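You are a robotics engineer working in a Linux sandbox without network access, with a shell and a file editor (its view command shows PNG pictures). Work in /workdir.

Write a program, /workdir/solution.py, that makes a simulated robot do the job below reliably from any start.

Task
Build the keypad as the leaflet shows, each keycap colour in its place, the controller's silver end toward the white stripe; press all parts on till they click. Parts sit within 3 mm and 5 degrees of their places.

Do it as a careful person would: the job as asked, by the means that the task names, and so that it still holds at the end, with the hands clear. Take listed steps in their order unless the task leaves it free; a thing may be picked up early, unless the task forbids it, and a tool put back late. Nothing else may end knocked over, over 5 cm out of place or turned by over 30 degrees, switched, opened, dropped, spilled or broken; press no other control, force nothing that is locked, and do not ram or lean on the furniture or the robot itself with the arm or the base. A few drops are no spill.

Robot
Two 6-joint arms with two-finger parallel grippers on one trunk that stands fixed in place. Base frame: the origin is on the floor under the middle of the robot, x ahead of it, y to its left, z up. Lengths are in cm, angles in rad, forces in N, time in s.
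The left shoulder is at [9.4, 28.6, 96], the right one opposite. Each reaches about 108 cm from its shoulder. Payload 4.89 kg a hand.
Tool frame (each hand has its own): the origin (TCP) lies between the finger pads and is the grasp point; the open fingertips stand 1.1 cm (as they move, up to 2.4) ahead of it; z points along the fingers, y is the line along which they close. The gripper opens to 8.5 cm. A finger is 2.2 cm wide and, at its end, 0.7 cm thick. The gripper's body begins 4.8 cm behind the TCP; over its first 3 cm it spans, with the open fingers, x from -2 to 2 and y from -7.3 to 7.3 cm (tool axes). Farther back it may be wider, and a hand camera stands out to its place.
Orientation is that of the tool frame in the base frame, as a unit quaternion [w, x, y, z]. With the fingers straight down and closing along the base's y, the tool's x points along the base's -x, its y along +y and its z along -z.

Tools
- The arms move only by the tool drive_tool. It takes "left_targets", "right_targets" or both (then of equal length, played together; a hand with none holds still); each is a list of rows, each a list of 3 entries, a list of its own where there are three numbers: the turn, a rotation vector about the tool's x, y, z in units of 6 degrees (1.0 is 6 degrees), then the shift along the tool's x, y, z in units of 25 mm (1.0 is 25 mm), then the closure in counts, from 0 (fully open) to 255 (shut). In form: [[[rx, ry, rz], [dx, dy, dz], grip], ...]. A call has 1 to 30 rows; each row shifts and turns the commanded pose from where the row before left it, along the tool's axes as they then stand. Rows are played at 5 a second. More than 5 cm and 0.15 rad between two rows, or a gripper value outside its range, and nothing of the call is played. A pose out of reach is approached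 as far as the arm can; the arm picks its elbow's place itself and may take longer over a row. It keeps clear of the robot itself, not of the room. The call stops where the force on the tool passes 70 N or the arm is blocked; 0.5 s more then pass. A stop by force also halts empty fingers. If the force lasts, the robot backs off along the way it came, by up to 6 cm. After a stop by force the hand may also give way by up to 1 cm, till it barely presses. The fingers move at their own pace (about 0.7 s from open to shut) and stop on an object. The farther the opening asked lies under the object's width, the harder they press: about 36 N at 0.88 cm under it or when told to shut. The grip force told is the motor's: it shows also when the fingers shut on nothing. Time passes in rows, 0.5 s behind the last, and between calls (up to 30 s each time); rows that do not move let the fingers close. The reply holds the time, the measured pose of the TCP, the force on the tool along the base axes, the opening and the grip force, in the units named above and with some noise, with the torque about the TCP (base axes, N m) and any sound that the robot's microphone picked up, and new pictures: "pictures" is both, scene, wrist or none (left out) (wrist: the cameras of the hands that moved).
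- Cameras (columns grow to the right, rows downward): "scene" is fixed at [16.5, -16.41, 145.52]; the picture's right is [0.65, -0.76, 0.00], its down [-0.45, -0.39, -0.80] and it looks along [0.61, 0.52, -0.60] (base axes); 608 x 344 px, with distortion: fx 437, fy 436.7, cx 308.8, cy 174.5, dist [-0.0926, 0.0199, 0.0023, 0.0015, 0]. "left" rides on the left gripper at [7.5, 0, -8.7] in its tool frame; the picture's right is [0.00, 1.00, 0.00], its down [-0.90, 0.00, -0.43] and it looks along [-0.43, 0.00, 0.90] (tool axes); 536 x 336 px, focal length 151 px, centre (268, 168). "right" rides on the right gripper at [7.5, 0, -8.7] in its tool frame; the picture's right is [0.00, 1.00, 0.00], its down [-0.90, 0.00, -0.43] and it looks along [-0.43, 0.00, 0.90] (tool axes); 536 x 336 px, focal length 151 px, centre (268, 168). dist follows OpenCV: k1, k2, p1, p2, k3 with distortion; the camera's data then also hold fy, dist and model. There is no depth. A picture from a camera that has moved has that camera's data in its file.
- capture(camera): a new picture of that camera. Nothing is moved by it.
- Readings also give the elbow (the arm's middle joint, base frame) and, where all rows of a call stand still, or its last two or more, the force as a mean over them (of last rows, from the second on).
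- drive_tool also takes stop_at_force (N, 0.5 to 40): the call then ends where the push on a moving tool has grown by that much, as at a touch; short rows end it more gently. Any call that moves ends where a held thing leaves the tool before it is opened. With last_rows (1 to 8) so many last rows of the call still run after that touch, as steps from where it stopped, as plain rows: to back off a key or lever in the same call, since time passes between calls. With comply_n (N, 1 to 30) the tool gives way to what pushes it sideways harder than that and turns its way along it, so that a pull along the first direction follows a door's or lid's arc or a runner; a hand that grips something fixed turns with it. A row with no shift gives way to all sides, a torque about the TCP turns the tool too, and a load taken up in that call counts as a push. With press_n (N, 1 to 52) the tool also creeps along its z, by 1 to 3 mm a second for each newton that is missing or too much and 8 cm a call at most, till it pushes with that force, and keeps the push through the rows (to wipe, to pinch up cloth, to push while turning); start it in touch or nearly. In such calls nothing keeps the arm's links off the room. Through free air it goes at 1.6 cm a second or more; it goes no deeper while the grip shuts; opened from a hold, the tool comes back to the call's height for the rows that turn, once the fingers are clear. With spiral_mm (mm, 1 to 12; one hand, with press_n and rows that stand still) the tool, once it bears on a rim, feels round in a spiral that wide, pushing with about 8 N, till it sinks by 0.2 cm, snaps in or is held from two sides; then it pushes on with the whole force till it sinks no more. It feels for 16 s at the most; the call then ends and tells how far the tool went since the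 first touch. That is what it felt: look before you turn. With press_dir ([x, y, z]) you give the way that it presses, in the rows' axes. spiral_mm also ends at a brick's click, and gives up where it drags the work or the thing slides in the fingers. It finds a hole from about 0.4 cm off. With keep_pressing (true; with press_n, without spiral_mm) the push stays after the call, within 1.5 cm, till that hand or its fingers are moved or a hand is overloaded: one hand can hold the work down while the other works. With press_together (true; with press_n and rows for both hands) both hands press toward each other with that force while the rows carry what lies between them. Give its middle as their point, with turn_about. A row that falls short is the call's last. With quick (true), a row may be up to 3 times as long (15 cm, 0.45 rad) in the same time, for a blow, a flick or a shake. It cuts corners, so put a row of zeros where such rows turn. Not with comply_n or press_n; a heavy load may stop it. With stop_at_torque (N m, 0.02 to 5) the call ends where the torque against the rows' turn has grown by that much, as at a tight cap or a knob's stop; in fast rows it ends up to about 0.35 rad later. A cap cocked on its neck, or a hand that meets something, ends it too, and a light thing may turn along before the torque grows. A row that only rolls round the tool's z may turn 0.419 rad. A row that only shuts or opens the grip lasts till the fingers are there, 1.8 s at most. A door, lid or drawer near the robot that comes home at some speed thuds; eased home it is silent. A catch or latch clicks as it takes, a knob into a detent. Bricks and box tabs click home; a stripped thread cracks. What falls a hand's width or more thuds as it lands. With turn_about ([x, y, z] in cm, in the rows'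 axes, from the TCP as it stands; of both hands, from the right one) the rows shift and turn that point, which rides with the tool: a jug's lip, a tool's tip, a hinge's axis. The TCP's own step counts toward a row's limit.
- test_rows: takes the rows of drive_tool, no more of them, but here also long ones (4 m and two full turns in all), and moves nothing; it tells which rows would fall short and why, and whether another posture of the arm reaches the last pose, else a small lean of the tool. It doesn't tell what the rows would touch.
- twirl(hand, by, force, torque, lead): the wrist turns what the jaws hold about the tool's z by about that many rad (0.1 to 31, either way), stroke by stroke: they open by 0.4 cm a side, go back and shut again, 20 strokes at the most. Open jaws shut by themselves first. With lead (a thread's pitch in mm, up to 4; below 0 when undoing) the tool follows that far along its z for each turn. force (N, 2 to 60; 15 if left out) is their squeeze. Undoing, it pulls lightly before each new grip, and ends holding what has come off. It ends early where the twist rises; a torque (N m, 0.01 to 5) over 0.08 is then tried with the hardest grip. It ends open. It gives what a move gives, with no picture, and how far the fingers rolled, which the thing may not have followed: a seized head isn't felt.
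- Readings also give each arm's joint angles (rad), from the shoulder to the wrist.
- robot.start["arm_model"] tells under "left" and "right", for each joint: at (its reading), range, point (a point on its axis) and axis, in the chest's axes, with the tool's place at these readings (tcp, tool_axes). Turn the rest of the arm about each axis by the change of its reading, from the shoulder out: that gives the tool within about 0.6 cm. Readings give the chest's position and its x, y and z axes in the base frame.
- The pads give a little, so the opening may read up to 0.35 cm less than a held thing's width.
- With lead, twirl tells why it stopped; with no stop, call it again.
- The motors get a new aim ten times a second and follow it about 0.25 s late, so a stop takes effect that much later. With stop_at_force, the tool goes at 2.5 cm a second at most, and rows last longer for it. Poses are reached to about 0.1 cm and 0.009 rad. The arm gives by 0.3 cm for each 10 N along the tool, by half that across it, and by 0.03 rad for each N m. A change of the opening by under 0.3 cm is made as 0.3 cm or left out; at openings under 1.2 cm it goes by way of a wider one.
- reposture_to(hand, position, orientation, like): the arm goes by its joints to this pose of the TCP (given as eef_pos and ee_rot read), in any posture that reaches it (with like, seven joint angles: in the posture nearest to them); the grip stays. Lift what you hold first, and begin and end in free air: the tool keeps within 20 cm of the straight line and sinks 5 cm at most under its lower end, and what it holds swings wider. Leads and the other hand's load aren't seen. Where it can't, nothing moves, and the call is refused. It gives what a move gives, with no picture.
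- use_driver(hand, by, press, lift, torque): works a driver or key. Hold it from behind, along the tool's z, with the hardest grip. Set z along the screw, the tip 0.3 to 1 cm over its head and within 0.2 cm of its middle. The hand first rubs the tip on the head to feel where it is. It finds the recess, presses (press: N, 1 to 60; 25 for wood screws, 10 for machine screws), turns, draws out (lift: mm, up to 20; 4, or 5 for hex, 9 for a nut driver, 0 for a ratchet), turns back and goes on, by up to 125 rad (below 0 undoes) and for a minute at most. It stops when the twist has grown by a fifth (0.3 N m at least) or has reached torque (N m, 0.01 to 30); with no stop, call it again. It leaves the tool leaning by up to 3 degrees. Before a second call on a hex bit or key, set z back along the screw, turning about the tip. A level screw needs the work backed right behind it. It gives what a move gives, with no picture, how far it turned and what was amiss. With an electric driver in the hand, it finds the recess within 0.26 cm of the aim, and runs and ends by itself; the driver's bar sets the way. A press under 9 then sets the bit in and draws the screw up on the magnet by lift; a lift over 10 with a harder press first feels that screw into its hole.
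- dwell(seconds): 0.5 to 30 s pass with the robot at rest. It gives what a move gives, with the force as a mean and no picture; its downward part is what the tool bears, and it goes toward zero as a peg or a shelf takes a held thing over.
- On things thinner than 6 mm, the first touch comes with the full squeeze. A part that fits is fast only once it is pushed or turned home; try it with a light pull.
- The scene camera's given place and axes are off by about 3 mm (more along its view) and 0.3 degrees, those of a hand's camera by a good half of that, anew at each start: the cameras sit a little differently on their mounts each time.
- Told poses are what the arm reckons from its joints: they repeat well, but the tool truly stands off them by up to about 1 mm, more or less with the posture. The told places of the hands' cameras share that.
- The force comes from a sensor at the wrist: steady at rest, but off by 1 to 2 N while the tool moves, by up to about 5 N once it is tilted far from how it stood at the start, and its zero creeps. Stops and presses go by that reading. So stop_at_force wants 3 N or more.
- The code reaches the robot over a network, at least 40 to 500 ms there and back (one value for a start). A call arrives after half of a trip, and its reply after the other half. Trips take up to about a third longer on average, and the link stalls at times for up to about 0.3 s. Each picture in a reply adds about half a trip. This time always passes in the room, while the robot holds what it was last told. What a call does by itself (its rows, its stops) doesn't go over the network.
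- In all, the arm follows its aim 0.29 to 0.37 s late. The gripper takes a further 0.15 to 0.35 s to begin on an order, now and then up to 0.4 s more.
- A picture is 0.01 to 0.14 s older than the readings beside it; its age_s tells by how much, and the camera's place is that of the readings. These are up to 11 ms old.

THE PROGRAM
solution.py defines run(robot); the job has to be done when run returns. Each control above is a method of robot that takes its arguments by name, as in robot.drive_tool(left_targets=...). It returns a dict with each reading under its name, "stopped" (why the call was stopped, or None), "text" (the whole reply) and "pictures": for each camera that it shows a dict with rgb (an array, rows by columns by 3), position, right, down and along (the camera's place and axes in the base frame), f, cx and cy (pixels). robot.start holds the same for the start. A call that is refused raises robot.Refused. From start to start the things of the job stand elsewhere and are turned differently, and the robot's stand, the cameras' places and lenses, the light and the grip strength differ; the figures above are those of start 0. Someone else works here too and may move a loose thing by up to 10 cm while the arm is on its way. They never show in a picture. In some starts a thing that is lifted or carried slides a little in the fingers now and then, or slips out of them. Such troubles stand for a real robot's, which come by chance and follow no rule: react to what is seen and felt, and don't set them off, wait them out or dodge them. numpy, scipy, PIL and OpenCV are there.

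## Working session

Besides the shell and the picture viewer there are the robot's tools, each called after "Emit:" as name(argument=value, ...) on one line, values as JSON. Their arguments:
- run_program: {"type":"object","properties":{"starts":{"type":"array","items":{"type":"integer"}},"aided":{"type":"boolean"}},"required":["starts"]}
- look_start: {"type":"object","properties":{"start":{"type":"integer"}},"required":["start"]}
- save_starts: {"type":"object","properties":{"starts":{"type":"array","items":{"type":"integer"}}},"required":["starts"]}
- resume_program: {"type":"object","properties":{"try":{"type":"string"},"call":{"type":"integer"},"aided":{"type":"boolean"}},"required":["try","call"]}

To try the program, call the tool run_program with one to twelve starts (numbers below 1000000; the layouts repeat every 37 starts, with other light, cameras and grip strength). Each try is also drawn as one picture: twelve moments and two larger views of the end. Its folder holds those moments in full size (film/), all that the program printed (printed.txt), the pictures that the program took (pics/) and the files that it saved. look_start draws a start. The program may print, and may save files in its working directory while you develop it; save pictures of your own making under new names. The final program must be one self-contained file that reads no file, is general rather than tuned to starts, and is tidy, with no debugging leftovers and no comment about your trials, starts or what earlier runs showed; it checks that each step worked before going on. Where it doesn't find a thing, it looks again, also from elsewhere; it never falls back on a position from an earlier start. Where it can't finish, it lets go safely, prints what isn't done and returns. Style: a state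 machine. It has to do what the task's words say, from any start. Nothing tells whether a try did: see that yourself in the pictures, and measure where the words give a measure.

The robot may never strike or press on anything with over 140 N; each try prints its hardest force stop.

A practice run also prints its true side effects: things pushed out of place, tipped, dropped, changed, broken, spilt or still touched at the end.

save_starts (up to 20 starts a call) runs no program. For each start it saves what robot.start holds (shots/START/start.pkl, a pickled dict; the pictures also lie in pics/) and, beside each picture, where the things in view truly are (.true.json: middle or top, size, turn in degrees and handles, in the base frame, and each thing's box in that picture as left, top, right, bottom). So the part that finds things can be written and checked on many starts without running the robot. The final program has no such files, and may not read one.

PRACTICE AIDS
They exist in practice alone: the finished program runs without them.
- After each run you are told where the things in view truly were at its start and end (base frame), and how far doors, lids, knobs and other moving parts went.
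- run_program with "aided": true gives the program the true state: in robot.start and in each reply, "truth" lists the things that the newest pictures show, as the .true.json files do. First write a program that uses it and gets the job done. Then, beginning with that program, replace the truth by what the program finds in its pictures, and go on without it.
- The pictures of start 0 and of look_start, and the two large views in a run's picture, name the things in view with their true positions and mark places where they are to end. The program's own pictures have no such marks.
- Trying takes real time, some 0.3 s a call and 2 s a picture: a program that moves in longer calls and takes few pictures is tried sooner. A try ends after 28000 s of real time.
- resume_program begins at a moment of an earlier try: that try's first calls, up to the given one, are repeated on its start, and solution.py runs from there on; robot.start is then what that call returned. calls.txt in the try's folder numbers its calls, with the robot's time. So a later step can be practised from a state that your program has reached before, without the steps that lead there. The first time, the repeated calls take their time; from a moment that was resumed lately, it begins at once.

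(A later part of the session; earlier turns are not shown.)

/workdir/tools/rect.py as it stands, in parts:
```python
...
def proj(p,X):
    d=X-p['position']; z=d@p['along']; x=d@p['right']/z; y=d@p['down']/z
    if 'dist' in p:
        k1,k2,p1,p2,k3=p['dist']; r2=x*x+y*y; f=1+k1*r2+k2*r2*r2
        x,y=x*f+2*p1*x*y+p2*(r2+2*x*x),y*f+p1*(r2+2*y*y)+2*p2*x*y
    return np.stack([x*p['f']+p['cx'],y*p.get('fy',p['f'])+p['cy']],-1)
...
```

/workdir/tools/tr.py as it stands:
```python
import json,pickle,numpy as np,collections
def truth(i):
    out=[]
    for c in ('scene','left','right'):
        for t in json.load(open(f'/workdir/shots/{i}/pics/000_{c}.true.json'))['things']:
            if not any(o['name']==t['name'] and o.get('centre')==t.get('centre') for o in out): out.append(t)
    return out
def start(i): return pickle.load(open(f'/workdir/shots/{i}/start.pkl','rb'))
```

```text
go [87.3 37.2 89. ] err [-0.14  0.13 -0.19] [0.004 0.006 0.002] None t 20.9 F [-0.9, -0.3, 0.2] w 0.0 20.6
go [87.51 34.21 82.  ] err [ 0.048 -0.008  0.   ] [ 0.0028  0.0001 -0.0029] None t 23.9 F [-0.1, -0.3, 0.2] w 0.0 20.5
go [90.3 37.2 82. ] err [-0.04 -0.09 -0.03] [ 0.004 -0.008 -0.002] None t 28.0 F [-1.0, -0.6, -0.4] w 0.0 20.2
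go [87.51 40.19 82.  ] err [ 0.008 -0.002 -0.04 ] [-0.0055  0.0059  0.0015] None t 31.2 F [-0.1, -0.2, -0.2] w 0.0 19.9
go [87.3 37.2 85. ] err [ 0.07 -0.03  0.08] [ 0.002 -0.006  0.   ] None t 34.4 F [-0.8, 0.3, -0.3] w 3.19 0.0
go [89.8 55.5 84. ] err [-0.09  0.05 -0.03] [-0.0014  0.0025  0.0036] None t 36.2 F [-0.1, -0.8, -0.6] w 3.19 0.2
go [89.8 55.5 80.5] err [ 0.03 -0.07 -0.02] [-0.0014  0.0025 -0.0047] None t 37.2 F [-0.1, 0.1, 0.6] w 3.19 0.1
go [89.8 55.5 84. ] err [0.03 0.11 0.  ] [ 0.0019 -0.0005  0.0036] None t 38.4 F [0.1, 0.2, -0.1] w 3.19 0.1
go [88.9 20.3 84. ] err [-0.11 -0.08 -0.06] [ 0.0039  0.0009 -0.007 ] None t 40.8 F [-0.1, -0.1, -0.4] w 3.19 0.0
go [88.9 20.3 80.5] err [-0.05  0.    0.04] [ 0.0005 -0.0019  0.0013] None t 41.8 F [-0.4, -0.6, 0.7] w 3.19 0.1
go [88.9 20.3 84. ] err [ 0.02  0.03 -0.02] [-0.001  -0.0044  0.0013] None t 43.0 F [0.9, -0.3, 0.3] w 3.19 0.1
go [75.  38.2 84. ] err [-0.03 -0.01  0.05] [-0.0028  0.0057  0.0011] None t 45.1 F [0.4, -1.0, -0.5] w 3.19 0.1
go [75.  38.2 80.5] err [-0.02 -0.03  0.  ] [ 0.0008 -0.006   0.0011] None t 46.1 F [-1.0, -0.2, -0.2] w 3.19 0.2
go [75.  38.2 84. ] err [ 0.04  0.03 -0.05] [-0.0025  0.0037  0.003 ] None t 47.4 F [-1.2, -0.4, -0.1] w 3.19 0.0
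go [71.6 58.1 84. ] err [0.05 0.06 0.03] [-0.0039 -0.0008 -0.0017] None t 49.4 F [0.1, -0.9, -1.0] w 3.19 0.0
go [71.6 58.1 80.5] err [ 0.04  0.   -0.01] [ 0.0039  0.0008 -0.0017] None t 50.4 F [0.1, 0.2, 0.5] w 3.19 0.2
go [71.6 58.1 84. ] err [ 0.01 -0.01 -0.04] [ 0.0059  0.0011 -0.0017] None t 51.5 F [-0.3, 0.0, 0.1] w 3.19 0.0

start 8: the program ran to its end; ended at 45 s after 34 calls; force stops 0; side effects: none; picture: runs/007_start8/film.png
truly, at the start (base frame, cm): keypad case middle [75.8, 38.9, 75.7], turned -178.0 degrees; controller board middle [93.0, 37.7, 74.6], turned -118.0 degrees; keypad screen middle [85.3, 60.2, 75.0], turned 173.0 degrees; key switch middle [82.2, 54.2, 74.9], turned 12.0 degrees; red keycap middle [90.4, 26.7, 74.6], turned -102.0 degrees; key switch middle [67.5, 28.2, 74.9], turned 49.0 degrees; orange keycap middle [68.9, 23.7, 74.6], turned -104.0 degrees; key switch middle [82.8, 28.7, 74.9], turned -123.0 degrees; yellow keycap middle [91.0, 21.6, 74.6], turned 134.0 degrees; key switch middle [65.7, 37.5, 74.9], turned -96.0 degrees; green keycap middle [77.0, 27.4, 74.6], turned 40.0 degrees; key switch middle [64.4, 64.4, 74.9], turned -150.0 degrees; white keycap middle [92.4, 10.5, 74.6], turned -112.0 degrees; key switch middle [95.9, 62.6, 74.9], turned 101.0 degrees; pink keycap middle [92.5, 43.6, 74.6], turned 82.0 degrees; key switch middle [95.6, 57.8, 74.9], turned -85.0 degrees
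truly, at the end (base frame, cm): keypad case middle [80.8, 36.4, 75.7], turned -179.0 degrees; controller board middle [93.0, 37.7, 74.6], turned -118.0 degrees; keypad screen middle [85.3, 60.2, 75.0], turned 173.0 degrees; key switch middle [82.2, 54.2, 74.9], turned 12.0 degrees; red keycap middle [90.4, 26.7, 74.6], turned -102.0 degrees; key switch middle [67.5, 28.2, 74.9], turned 49.0 degrees; orange keycap middle [68.9, 23.7, 74.6], turned -104.0 degrees; key switch middle [82.8, 28.7, 74.9], turned -123.0 degrees; yellow keycap middle [91.0, 21.6, 74.6], turned 134.0 degrees; key switch middle [65.7, 37.5, 74.9], turned -96.0 degrees; green keycap middle [77.0, 27.4, 74.6], turned 40.0 degrees; key switch middle [64.4, 64.4, 74.9], turned -150.0 degrees; white keycap middle [92.4, 10.5, 74.6], turned -112.0 degrees; key switch middle [95.9, 62.6, 74.9], turned 101.0 degrees; pink keycap middle [92.5, 43.6, 74.6], turned 82.0 degrees; key switch middle [95.6, 57.8, 74.9], turned -85.0 degrees
go [ 70  42 102] err [ 0.   -0.04 -0.03] [0.004 0.    0.   ] None t 1.3 F [-0.3, 0.3, 0.1] w 0.0 21.7
go [74 64 89] err [ 0.07 -0.03 -0.05] [0. 0. 0.] None t 4.3 F [-0.1, 0.0, 0.3] w 0.0 21.8
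go [74 42 89] err [0.02 0.13 0.05] [-0.002  0.     0.   ] None t 7.1 F [-0.2, 0.0, 0.1] w 0.0 21.1
go [74 20 89] err [-0.03 -0.08  0.02] [0.002 0.    0.   ] None t 9.1 F [-0.6, 0.2, 0.4] w 0.0 21.5
go [89 22 89] err [-0.01  0.07  0.04] [-0.002  0.002  0.   ] None t 10.8 F [-0.2, -0.1, -0.2] w 0.0 21.5
go [90 42 89] err [ 0.05 -0.17 -0.03] [0. 0. 0.] None t 13.6 F [-0.1, -0.2, -0.1] w 0.0 22.0
go [89 62 89] err [-0.02 -0.07 -0.02] [-0.004  0.     0.   ] None t 15.5 F [0.0, -0.8, 0.4] w 0.0 22.2
go [75.8 38.9 89. ] err [ 0.    0.13 -0.08] [-0.002  0.     0.   ] None t 18.5 F [0.2, 0.1, 0.0] w 0.0 21.9
go [76.01 35.91 82.  ] err [ 0.018  0.082 -0.06 ] [ 0.0028  0.0001 -0.0015] None t 21.6 F [-0.3, 0.1, 0.3] w 0.0 21.8
go [78.8 38.9 82. ] err [ 0.03 -0.05  0.02] [ 0.002 -0.002  0.004] None t 24.7 F [-0.4, 0.0, 0.5] w 0.0 21.6
go [76.01 41.89 82.  ] err [-0.002  0.108  0.07 ] [ 0.0042 -0.0016  0.0015] None t 27.8 F [0.0, 0.0, 0.2] w 0.0 21.8
go [75.8 38.9 85. ] err [-0.06 -0.06  0.03] [-0.004  0.    -0.006] None t 30.9 F [-0.2, 0.2, 0.1] w 3.19 0.0
go [85.3 60.2 84. ] err [-0.02 -0.04  0.01] [0.     0.     0.0041] None t 33.8 F [-0.4, 0.0, 0.3] w 3.19 0.1
go [85.3 60.2 80.5] err [-0.02 -0.04 -0.05] [-0.0019  0.0021 -0.0059] None t 34.9 F [-0.1, -0.1, 0.4] w 3.19 0.1
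go [85.3 60.2 84. ] err [-0.04 -0.03  0.02] [-0.0019  0.0021  0.0041] None t 36.0 F [0.0, 0.2, 0.2] w 3.19 0.0
go [82.2 54.2 84. ] err [ 0.01  0.14 -0.07] [ 0.0044 -0.0036 -0.0012] None t 38.2 F [0.0, -0.1, 0.1] w 3.19 0.0
go [82.2 54.2 80.5] err [0.04 0.01 0.02] [ 0.004   0.0004 -0.0012] None t 39.2 F [-0.4, -0.1, -0.1] w 3.19 0.1
go [82.2 54.2 84. ] err [-0.01  0.    0.  ] [-0.0062  0.0014  0.0008] None t 40.3 F [-0.3, 0.1, 0.0] w 3.19 0.0
go [90.4 26.7 84. ] err [ 0.05 -0.03  0.  ] [ 0.0062  0.0014 -0.0008] None t 42.4 F [-0.2, 0.2, 0.1] w 3.19 0.0
go [90.4 26.7 80.5] err [-0.02  0.02 -0.1 ] [-0.0062 -0.0014 -0.0008] None t 43.4 F [-0.5, 0.0, -0.1] w 3.19 0.0
go [90.4 26.7 84. ] err [0.   0.02 0.01] [ 0.004  -0.0004 -0.0008] None t 44.5 F [0.2, 0.6, -0.2] w 3.19 0.0

start 9: the program ran to its end; ended at 53 s after 34 calls; force stops 0; side effects: none; picture: runs/007_start9/film.png
truly, at the start (base frame, cm): keypad case middle [79.1, 35.8, 75.7], turned -95.0 degrees; controller board middle [87.3, 50.3, 74.6], turned -94.0 degrees; keypad screen middle [94.9, 44.5, 75.0], turned -82.0 degrees; key switch middle [68.3, 34.4, 74.9], turned 141.0 degrees; red keycap middle [84.7, 18.8, 74.6], turned -38.0 degrees; key switch middle [67.3, 59.4, 74.9], turned -89.0 degrees; orange keycap middle [91.4, 19.7, 74.6], turned 20.0 degrees; key switch middle [64.4, 54.2, 74.9], turned -169.0 degrees; yellow keycap middle [81.3, 45.9, 74.6], turned -107.0 degrees; key switch middle [69.9, 65.7, 74.9], turned -118.0 degrees; green keycap middle [64.2, 43.6, 74.6], turned -33.0 degrees; key switch middle [65.2, 67.7, 74.9], turned 128.0 degrees; white keycap middle [71.7, 19.2, 74.6], turned -95.0 degrees; key switch middle [65.6, 49.7, 74.9], turned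 168.0 degrees; pink keycap middle [88.5, 38.4, 74.6], turned 156.0 degrees; key switch middle [73.1, 23.5, 74.9], turned -130.0 degrees
truly, at the end (base frame, cm): keypad case middle [79.1, 35.8, 75.7], turned -95.0 degrees; controller board middle [87.3, 50.3, 74.6], turned -94.0 degrees; keypad screen middle [94.9, 44.5, 75.0], turned -82.0 degrees; key switch middle [68.3, 34.4, 74.9], turned 141.0 degrees; red keycap middle [84.7, 18.8, 74.6], turned -38.0 degrees; key switch middle [67.3, 59.4, 74.9], turned -89.0 degrees; orange keycap middle [91.4, 19.7, 74.6], turned 20.0 degrees; yellow keycap middle [81.3, 45.9, 74.6], turned -107.0 degrees; key switch middle [69.9, 65.7, 74.9], turned -118.0 degrees; green keycap middle [64.2, 43.6, 74.6], turned -33.0 degrees; key switch middle [65.2, 67.7, 74.9], turned 128.0 degrees; white keycap middle [71.7, 19.2, 74.6], turned -95.0 degrees; key switch middle [65.6, 49.7, 74.9], turned 168.0 degrees; pink keycap middle [88.5, 38.4, 74.6], turned 156.0 degrees; key switch middle [73.1, 23.5, 74.9], turned -130.0 degrees; purple keycap middle [69.2, 28.7, 74.6], turned 165.0 degrees
go [ 70  42 102] err [ 0.01  0.01 -0.02] [0. 0. 0.] None t 1.8 F [-0.4, -0.7, 0.9] w 0.0 14.8
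go [74 64 89] err [-0.1   0.07  0.06] [-0.004  0.     0.   ] None t 4.5 F [0.9, 0.0, 0.5] w 0.0 14.5
go [74 42 89] err [ 0.07 -0.01 -0.09] [ 0.006 -0.002  0.002] None t 7.1 F [0.1, -0.1, 0.0] w 0.0 15.4
go [74 20 89] err [-0.07  0.03  0.03] [-0.006  0.002  0.002] None t 10.5 F [0.3, 0.0, 0.1] w 0.0 14.7
go [89 22 89] err [ 0.05 -0.07  0.05] [ 0.002 -0.002 -0.006] None t 13.7 F [-0.3, 0.0, 0.4] w 0.0 15.1
go [90 42 89] err [-0.05 -0.02 -0.01] [0.002 0.    0.   ] None t 16.4 F [0.4, -0.6, 0.3] w 0.0 15.1
go [89 62 89] err [ 0.01 -0.12  0.01] [ 0.004 -0.002  0.   ] None t 19.8 F [0.3, 0.4, 1.0] w 0.0 14.7
go [79.1 35.8 89. ] err [-0.05  0.05  0.11] [-0.002  0.004  0.   ] None t 23.6 F [0.0, 0.0, 0.6] w 0.0 14.7
go [79.31 32.81 82.  ] err [-0.032 -0.048 -0.07 ] [ 0.0014  0.0015 -0.0015] None t 26.7 F [0.0, -0.1, 1.0] w 0.0 14.4
go [82.1 35.8 82. ] err [0.02 0.01 0.09] [-0.004  0.004  0.006] None t 30.6 F [-0.5, 0.1, 0.6] w 0.0 14.5
go [79.31 38.79 82.  ] err [ 0.048 -0.002 -0.07 ] [-0.0002 -0.0057 -0.0027] None t 34.3 F [0.0, -0.1, 0.4] w 0.0 14.6
go [79.1 35.8 85. ] err [-0.02  0.04  0.02] [-0.002 -0.006  0.   ] None t 38.1 F [0.6, 0.1, 0.4] w 3.2 0.0
go [87.3 50.3 84. ] err [-0.04 -0.03  0.07] [ 0.0003  0.008  -0.0002] None t 39.9 F [-0.2, -0.5, 0.7] w 3.2 0.0
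go [87.3 50.3 80.5] err [-0.01 -0.01  0.01] [ 0.      0.     -0.0022] None t 41.1 F [0.2, -0.4, 0.9] w 3.2 0.1
go [87.3 50.3 84. ] err [ 0.01 -0.02 -0.06] [-0.0001 -0.004  -0.0022] None t 43.0 F [0.1, -0.1, 0.6] w 3.2 0.1
go [68.3 34.4 84. ] err [ 0.1  -0.12 -0.03] [0.007  0.0018 0.0062] None t 45.2 F [-0.3, 0.0, 0.5] w 3.2 0.0
go [68.3 34.4 80.5] err [ 0.02  0.08 -0.04] [-0.0026 -0.0012 -0.0001] None t 46.4 F [0.1, 0.4, 1.1] w 3.2 0.0
go [68.3 34.4 84. ] err [-0.01 -0.05  0.1 ] [-0.0032 -0.0031 -0.0001] None t 48.1 F [0.1, -0.1, 0.0] w 3.2 0.2
go [84.7 18.8 84. ] err [ 0.04 -0.08 -0.23] [ 0.0039  0.0114 -0.0012] None t 50.3 F [0.4, -0.2, 0.2] w 3.2 0.0
go [84.7 18.8 80.5] err [-0.03  0.06  0.1 ] [-0.002  -0.0057  0.0014] None t 51.5 F [0.3, 0.1, 1.0] w 3.2 0.1
go [84.7 18.8 84. ] err [ 0.01  0.06 -0.05] [-0.002  -0.0057  0.0014] None t 53.2 F [0.2, -0.1, 0.4] w 3.2 0.0

start 10: the program ran to its end; ended at 64 s after 34 calls; force stops 0; side effects: none; picture: runs/007_start10/film.png
truly, at the start (base frame, cm): keypad case middle [84.2, 37.3, 75.7], turned -75.0 degrees; controller board middle [101.4, 57.0, 74.6], turned 142.0 degrees; keypad screen middle [92.0, 25.1, 75.0], turned -21.0 degrees; key switch middle [69.3, 56.5, 74.9], turned -44.0 degrees; red keycap middle [97.2, 33.5, 74.6], turned 33.0 degrees; key switch middle [74.2, 39.2, 74.9], turned -51.0 degrees; orange keycap middle [76.4, 17.3, 74.6], turned 70.0 degrees; key switch middle [69.8, 29.1, 74.9], turned 150.0 degrees; yellow keycap middle [91.0, 20.1, 74.6], turned 180.0 degrees; key switch middle [93.9, 60.5, 74.9], turned 179.0 degrees; green keycap middle [77.6, 26.0, 74.6], turned -50.0 degrees; key switch middle [77.1, 65.4, 74.9], turned 121.0 degrees; white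 keycap middle [69.0, 11.1, 74.6], turned 161.0 degrees; key switch middle [98.0, 51.2, 74.9], turned 90.0 degrees; pink keycap middle [69.3, 15.3, 74.6], turned 158.0 degrees; key switch middle [89.0, 60.4, 74.9], turned 52.0 degrees
truly, at the end (base frame, cm): keypad case middle [84.2, 37.3, 75.7], turned -75.0 degrees; controller board middle [101.4, 57.0, 74.6], turned 142.0 degrees; keypad screen middle [92.0, 25.1, 75.0], turned -21.0 degrees; key switch middle [69.3, 56.5, 74.9], turned -44.0 degrees; red keycap middle [97.2, 33.5, 74.6], turned 33.0 degrees; key switch middle [74.2, 39.2, 74.9], turned -51.0 degrees; orange keycap middle [76.4, 17.3, 74.6], turned 70.0 degrees; key switch middle [69.8, 29.1, 74.9], turned 150.0 degrees; yellow keycap middle [91.0, 20.1, 74.6], turned 180.0 degrees; key switch middle [93.9, 60.5, 74.9], turned 179.0 degrees; green keycap middle [77.6, 26.0, 74.6], turned -50.0 degrees; key switch middle [77.1, 65.4, 74.9], turned 121.0 degrees; white keycap middle [69.0, 11.1, 74.6], turned 161.0 degrees; key switch middle [98.0, 51.2, 74.9], turned 90.0 degrees; pink keycap middle [69.3, 15.3, 74.6], turned 158.0 degrees; key switch middle [89.0, 60.4, 74.9], turned 52.0 degrees
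go [ 70  42 102] err [-0.02  0.09  0.04] [0.002 0.004 0.   ] None t 3.0 F [-0.2, 0.0, 0.1] w 0.0 23.7
go [74 64 89] err [ 0.08 -0.14 -0.05] [-0.006 -0.006  0.   ] None t 7.1 F [-0.1, -0.1, 0.3] w 0.0 23.5
go [74 42 89] err [-0.02  0.15 -0.17] [0.004 0.002 0.   ] None t 10.8 F [-0.5, 0.0, 0.3] w 0.0 22.5
go [74 20 89] err [-0.04 -0.07 -0.05] [0.006 0.002 0.   ] None t 13.8 F [-0.3, 0.2, 0.2] w 0.0 23.6
go [89 22 89] err [-0.02  0.12  0.1 ] [-0.004  0.     0.   ] None t 16.4 F [-0.4, 0.0, 0.2] w 0.0 23.4
go [90 42 89] err [ 0.05 -0.2  -0.07] [-0.004 -0.002  0.   ] None t 20.1 F [-0.1, 0.3, 0.4] w 0.0 23.3
go [89 62 89] err [-0.02  0.05  0.07] [-0.002  0.004  0.   ] None t 23.2 F [0.1, -0.5, 0.0] w 0.0 23.7
go [84.2 37.3 89. ] err [-0.04  0.17 -0.14] [ 0.004 -0.002  0.   ] None t 27.3 F [-0.1, -0.2, 0.1] w 0.0 23.3
go [84.41 34.31 82.  ] err [ 0.018 -0.008  0.03 ] [0.0014 0.0015 0.0014] None t 30.6 F [-0.3, 0.1, 0.7] w 0.0 23.7
go [87.2 37.3 82. ] err [ 0.   -0.07  0.05] [ 0.004 -0.002  0.002] None t 35.8 F [-0.4, -0.1, 0.4] w 0.0 23.4
go [84.41 40.29 82.  ] err [-0.032  0.028 -0.1  ] [-0.0002 -0.0057 -0.0014] None t 39.8 F [0.2, -0.5, 0.2] w 0.0 23.4
go [84.2 37.3 85. ] err [0.05 0.05 0.06] [-0.006  0.002  0.   ] None t 43.9 F [0.1, 0.3, -0.4] w 3.21 0.2
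go [92.  25.1 84. ] err [-0.04 -0.11 -0.09] [0.0043 0.0012 0.0023] None t 45.8 F [-0.1, -0.1, -0.3] w 3.21 0.1
go [92.  25.1 80.5] err [-0.04  0.06  0.06] [ 0.      0.     -0.0055] None t 47.3 F [0.4, 0.1, 0.3] w 3.21 0.0
go [92.  25.1 84. ] err [ 0.03 -0.03 -0.04] [-0.0043 -0.0012 -0.0036] None t 49.4 F [0.3, -0.1, 0.0] w 3.21 0.1
go [69.3 56.5 84. ] err [-0.22 -0.17  0.07] [-0.0004 -0.0063  0.008 ] None t 52.3 F [0.6, -0.5, 0.1] w 3.21 0.2
go [69.3 56.5 80.5] err [0.05 0.01 0.08] [ 0.0037  0.0093 -0.0009] None t 53.8 F [0.2, -0.4, 0.4] w 3.21 0.0
go [69.3 56.5 84. ] err [-0.1   0.02 -0.03] [ 0.0022 -0.0052  0.001 ] None t 55.8 F [0.0, 0.0, -0.3] w 3.21 0.1
go [76.4 17.3 84. ] err [0.01 0.06 0.07] [-0.0043 -0.0013 -0.0026] None t 59.8 F [-0.3, 0.2, 0.0] w 3.21 0.1
go [76.4 17.3 80.5] err [-0.02 -0.02  0.04] [ 0.0027  0.0036 -0.0029] None t 61.2 F [0.1, -0.1, 0.7] w 3.21 0.1
go [76.4 17.3 84. ] err [-0.02  0.01 -0.04] [-0.0039  0.0007  0.0053] None t 64.2 F [0.0, -0.3, -0.3] w 3.21 0.1

start 36: the program ran to its end; ended at 57 s after 38 calls; force stops 0; side effects: none; picture: runs/007_start36/film.png
truly, at the start (base frame, cm): keypad case middle [75.7, 34.4, 75.7], turned 151.0 degrees; controller board middle [63.6, 49.4, 74.6], turned 33.0 degrees; keypad screen middle [67.8, 64.1, 75.0], turned -36.0 degrees; key switch middle [63.0, 59.0, 74.9], turned -1.0 degrees; red keycap middle [89.8, 31.1, 74.6], turned -106.0 degrees; key switch middle [67.7, 18.9, 74.9], turned 152.0 degrees; orange keycap middle [68.4, 11.9, 74.6], turned -89.0 degrees; key switch middle [72.2, 16.3, 74.9], turned -76.0 degrees; yellow keycap middle [63.3, 5.8, 74.6], turned 37.0 degrees; key switch middle [63.6, 25.1, 74.9], turned -49.0 degrees; green keycap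 middle [91.9, 47.1, 74.6], turned 77.0 degrees; key switch middle [87.4, 50.7, 74.9], turned -79.0 degrees; white keycap middle [94.0, 36.4, 74.6], turned -129.0 degrees; key switch middle [74.5, 57.9, 75.5], turned 81.0 degrees; pink keycap middle [85.2, 46.6, 74.6], turned 135.0 degrees; key switch middle [74.9, 71.2, 74.9], turned 33.0 degrees
truly, at the end (base frame, cm): keypad case middle [75.7, 34.4, 75.7], turned 151.0 degrees; controller board middle [63.6, 49.4, 74.6], turned 33.0 degrees; keypad screen middle [67.8, 64.1, 75.0], turned -36.0 degrees; key switch middle [63.0, 59.0, 74.9], turned -1.0 degrees; red keycap middle [89.8, 31.1, 74.6], turned -106.0 degrees; key switch middle [67.7, 18.9, 74.9], turned 152.0 degrees; orange keycap middle [68.4, 11.9, 74.6], turned -89.0 degrees; key switch middle [72.2, 16.3, 74.9], turned -76.0 degrees; yellow keycap middle [63.3, 5.8, 74.6], turned 37.0 degrees; key switch middle [63.6, 25.1, 74.9], turned -49.0 degrees; green keycap middle [91.9, 47.1, 74.6], turned 77.0 degrees; key switch middle [87.4, 50.7, 74.9], turned -79.0 degrees; white keycap middle [94.0, 36.4, 74.6], turned -129.0 degrees; key switch middle [74.5, 57.9, 75.5], turned 81.0 degrees; pink keycap middle [85.2, 46.6, 74.6], turned 135.0 degrees; key switch middle [74.9, 71.2, 74.9], turned 33.0 degrees
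0.0 24.5
go [74 64 89] err [ 0.    0.04 -0.01] [-0.004 -0.006 -0.002] None t 4.8 F [-0.4, 0.1, -0.1] w 0.0 25.4
go [74 42 89] err [ 0.13 -0.06 -0.07] [ 0.006 -0.002  0.008] None t 7.3 F [0.1, 1.2, -0.4] w 0.0 25.1
go [74 20 89] err [-0.05  0.01  0.13] [-0.002  0.004 -0.002] None t 10.2 F [-0.9, 0.4, 0.2] w 0.0 25.1
go [89 22 89] err [-0.07 -0.01  0.02] [-0.002 -0.002 -0.002] None t 12.5 F [0.0, 0.5, -0.8] w 0.0 24.8
go [90 42 89] err [ 0.03  0.01 -0.01] [-0.004 -0.006 -0.002] None t 15.0 F [-0.2, 0.3, 0.4] w 0.0 24.9
go [89 62 89] err [-0.1  -0.04  0.14] [ 0.004  0.002 -0.002] None t 17.5 F [-0.8, 0.4, -0.4] w 0.0 25.2
go [75.7 34.4 89. ] err [ 0.18 -0.02 -0.07] [0.004 0.004 0.006] None t 20.5 F [0.0, 0.7, -0.1] w 0.0 24.7
go [75.91 31.41 82.  ] err [-0.012 -0.048  0.04 ] [-0.0028 -0.0001 -0.0029] None t 23.7 F [-0.3, 0.7, 0.4] w 0.0 25.1
go [78.7 34.4 82. ] err [-0.02  0.07  0.07] [ 0.    -0.002  0.004] None t 27.4 F [-0.3, 0.1, -0.6] w 0.0 24.9
go [75.91 37.39 82.  ] err [ 0.048 -0.052 -0.03 ] [ 0.0013 -0.0043 -0.0055] None t 31.1 F [-0.2, 0.5, 0.1] w 0.0 25.0
go [75.7 34.4 85. ] err [0.   0.01 0.03] [0.    0.    0.008] None t 34.8 F [0.1, 0.7, -0.9] w 3.2 0.1
go [63.6 49.4 84. ] err [0.02 0.03 0.09] [ 0.0013  0.0025 -0.0001] None t 36.8 F [0.5, 0.6, -0.5] w 3.2 0.1
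go [63.6 49.4 80.5] err [ 0.03  0.   -0.07] [ 0.0008  0.0044 -0.0001] None t 38.0 F [-0.3, 1.2, 0.1] w 3.2 0.0
go [63.6 49.4 84. ] err [-0.08 -0.01  0.04] [-0.0052 -0.0036 -0.0001] None t 39.8 F [-0.8, 0.8, -0.4] w 3.2 0.0
go [67.8 64.1 84. ] err [ 0.04  0.03 -0.03] [-0.0026  0.005  -0.    ] None t 42.6 F [-0.7, 0.4, 0.2] w 3.2 0.1
go [67.8 64.1 80.5] err [ 0.01 -0.01  0.05] [ 0.0038 -0.0012 -0.    ] None t 43.9 F [0.0, 1.0, -0.4] w 3.2 0.1
go [67.8 64.1 84. ] err [ 0.01 -0.03 -0.04] [ 0.0057 -0.0019 -0.    ] None t 45.6 F [-0.4, 1.0, -0.5] w 3.2 0.1
go [63. 59. 84.] err [-0.01  0.07  0.02] [ 0.      0.002  -0.0065] None t 47.6 F [-0.4, 0.3, -0.1] w 3.2 0.1
go [63.  59.  80.5] err [ 0.05 -0.03  0.05] [-0.002   0.002   0.0015] None t 48.8 F [-0.2, 0.6, 0.1] w 3.2 0.1
go [63. 59. 84.] err [-0.11 -0.05 -0.06] [-0.002   0.002  -0.0005] None t 50.6 F [-0.2, 0.9, -0.5] w 3.2 0.0
go [89.8 31.1 84. ] err [0.1  0.07 0.2 ] [-0.0006 -0.004   0.0045] None t 53.4 F [-0.6, 0.6, -0.6] w 3.2 0.0
go [89.8 31.1 80.5] err [0.05 0.03 0.04] [-0.0023 -0.0017  0.0045] None t 54.6 F [-0.6, 0.6, 0.0] w 3.2 0.0
go [89.8 31.1 84. ] err [0.   0.01 0.04] [-0.0023 -0.0017 -0.0057] None t 56.4 F [-0.3, 1.1, 0.6] w 3.2 0.0
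```

```bash
cd /workdir
python3 - <<'E'
import pickle,cv2,numpy as np
def get(i,n): return [d for d in pickle.load(open(f'runs/007_start{i}/log.pkl','rb')) if d['name']==n][0]['rgb'][...,::-1]
up=lambda im,s:cv2.resize(im,None,fx=s,fy=s,interpolation=cv2.INTER_CUBIC)
a=np.hstack([up(get(4,'near lying')[150:200,243:293],7.15)[:357,:357],up(get(6,'near lying')[150:200,243:293],7.15)[:357,:357],up(get(36,'sv0')[120:220,170:270],3.58)[:357,:358]])
b=np.hstack([get(36,'high'),get(10,'sv5')]); c=np.hstack([get(9,'sv2'),get(5,'sv3')])
cv2.imwrite('v/a.png',np.vstack([a,b,c]))
E
```

```text
(no output)
```

View /workdir/v/a.png

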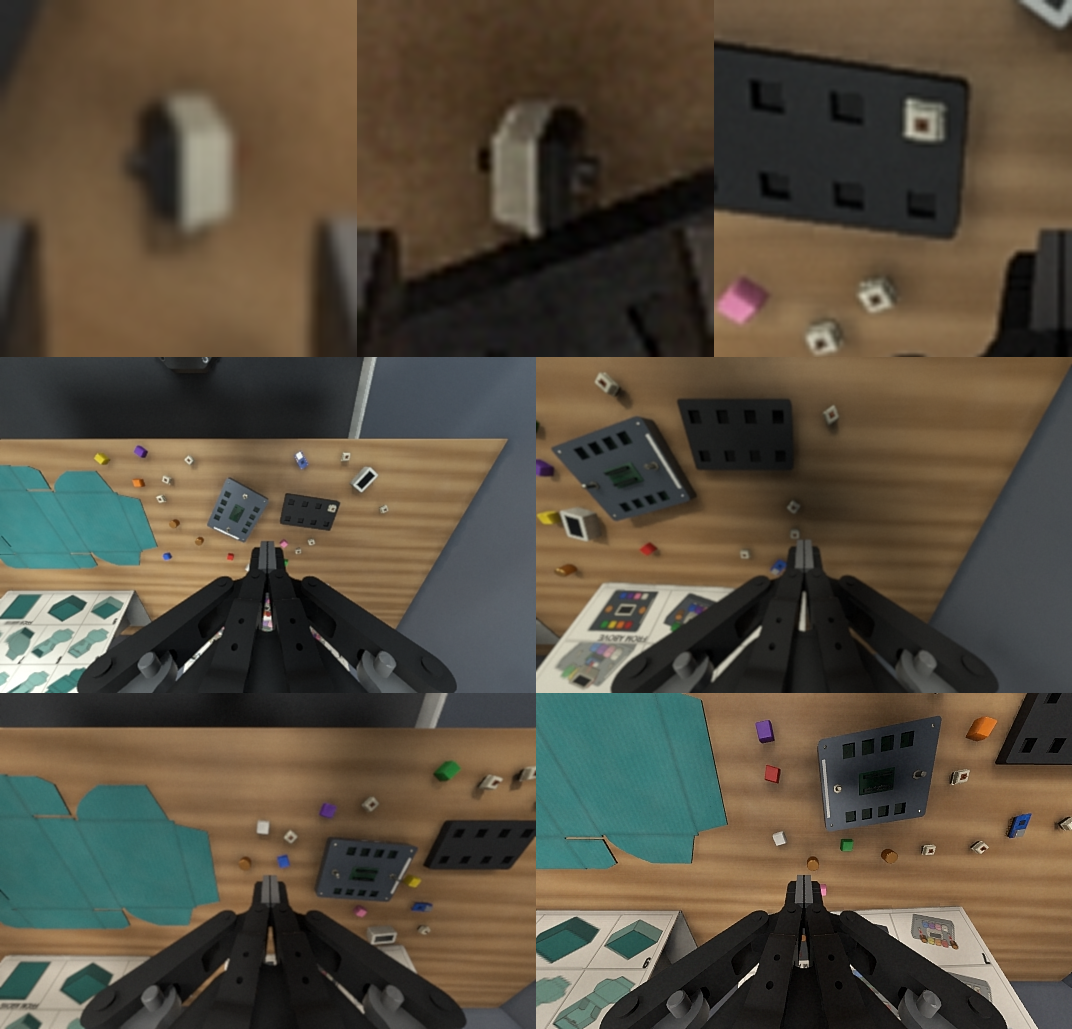

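```bash
cd /workdir; python3 - <<'E'
import pickle,cv2,numpy as np,sys
sys.path.insert(0,'tools')
from tr import *; from rect import *
out=[]
for i,n in [(0,'sv2'),(5,'sv3'),(9,'sv2'),(10,'sv3'),(4,'sv2'),(6,'sv1')]:
    d=[d for d in pickle.load(open(f'runs/007_start{i}/log.pkl','rb')) if d['name']==n][0]
    im=cv2.GaussianBlur(d['rgb'].astype(np.float32),(0,0),0.8)+6
    a=np.log(im[...,0]/im[...,1]); b=np.log(im[...,2]/im[...,1])
    w=(a>0.12)&(b<-0.2)&(a<0.6)&(b>-0.8)
    a0,b0=np.median(a[w]),np.median(b[w])
    print(i,np.median(im[w],0),a0.round(3),b0.round(3),np.percentile(a[w],[5,95]).round(2),np.percentile(b[w],[5,95]).round(2))
    D=np.hypot(a-a0,b-b0)
    out.append(np.hstack([d['rgb'][:230,:,::-1],cv2.applyColorMap(np.clip(D*500,0,255).astype(np.uint8),cv2.COLORMAP_TURBO)[:230]]))
cv2.imwrite('v/a.png',np.vstack(out))
# cap colours
for i in [0,1,2,3,4,5,6,7,8,9,10,36]:
    L=pickle.load(open(f'runs/007_start{i}/log.pkl','rb')); s=''
    for t in sorted(truth(i),key=lambda t:t['name']):
        if 'cap' not in t['name']: continue
        best=None
        for d in L[1:7]:
            q=proj(d,np.array(t['centre'])+[0,0,0.3])
            if 30<q[0]<500 and 5<q[1]<178 and (best is None or abs(q[0]-268)<best[0]): best=(abs(q[0]-268),d,q)
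        if not best: continue
        _,d,q=best
        im=cv2.GaussianBlur(d['rgb'].astype(np.float32),(0,0),0.8)+6
        a=np.log(im[...,0]/im[...,1]); b=np.log(im[...,2]/im[...,1]); w=(a>0.12)&(b<-0.2)&(a<0.6)&(b>-0.8)
        x,y=q.round().astype(int); s+=f" {t['name'][:3]} {a[y,x]-np.median(a[w]):.2f},{b[y,x]-np.median(b[w]):.2f}"
    print(i,s)
E
```

```text
0 [150.67862  115.975876  83.67543 ] 0.258 -0.325 [0.23 0.29] [-0.36 -0.27]
5 [145.7398  111.66113  78.19628] 0.259 -0.357 [0.22 0.3 ] [-0.4  -0.29]
9 [132.09534 102.24387  71.80238] 0.251 -0.35 [0.22 0.28] [-0.39 -0.29]
10 [116.51405   91.85231   62.747322] 0.233 -0.375 [0.2  0.26] [-0.42 -0.31]
4 [145.19897  113.745476  80.01867 ] 0.239 -0.351 [0.19 0.27] [-0.39 -0.29]
6 [146.22945  111.03791   74.671036] 0.269 -0.391 [0.23 0.31] [-0.44 -0.32]
0  gre -1.00,-0.27 ora 0.37,-0.75 pin 0.30,0.58 red 0.97,0.24 whi -0.23,0.29 yel -0.11,-0.93
1  ora 0.31,-0.35 pin 0.24,0.54 red 0.71,0.27 whi -0.22,0.28 yel -0.11,-0.86
2  gre -1.03,-0.29 ora 0.32,-0.59 pin 0.27,0.55 whi -0.23,0.29 yel -0.10,-0.91
3  gre -0.95,-0.27 ora 0.30,-0.45 pin 0.26,0.56 red 0.77,0.28 whi -0.23,0.30 yel -0.11,-0.76
4  gre -1.01,-0.31 ora 0.30,-0.40 pin 0.25,0.56 red 0.92,0.23 whi -0.23,0.29 yel -0.12,-1.00
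5  gre -0.99,-0.29 ora 0.33,-0.49 red 0.65,0.29 whi -0.23,0.29 yel -0.11,-0.81
6  gre -1.06,-0.34 ora 0.30,-0.70 pin 0.29,0.57 red 0.76,0.30 whi -0.23,0.30 yel -0.12,-0.89
7  ora 0.32,-0.52 pin 0.28,0.58 red 0.93,0.25 whi -0.23,0.30 yel -0.12,-0.95
8  gre -1.11,-0.35 ora 0.29,-0.40 pin 0.30,0.57 red 0.86,0.23 whi -0.23,0.28 yel -0.12,-1.12
9  gre -1.01,-0.28 ora 0.35,-0.72 pin 0.30,0.57 red 0.80,0.26 whi -0.23,0.29 yel -0.11,-0.78
10  gre -1.24,-0.39 ora 0.34,-0.76 pin 0.26,0.58 whi -0.23,0.30 yel -0.11,-1.17
36  gre -1.09,-0.34 ora 0.30,-0.42 pin 0.27,0.55 red 0.86,0.25 whi -0.22,0.29 yel -0.11,-0.89
```

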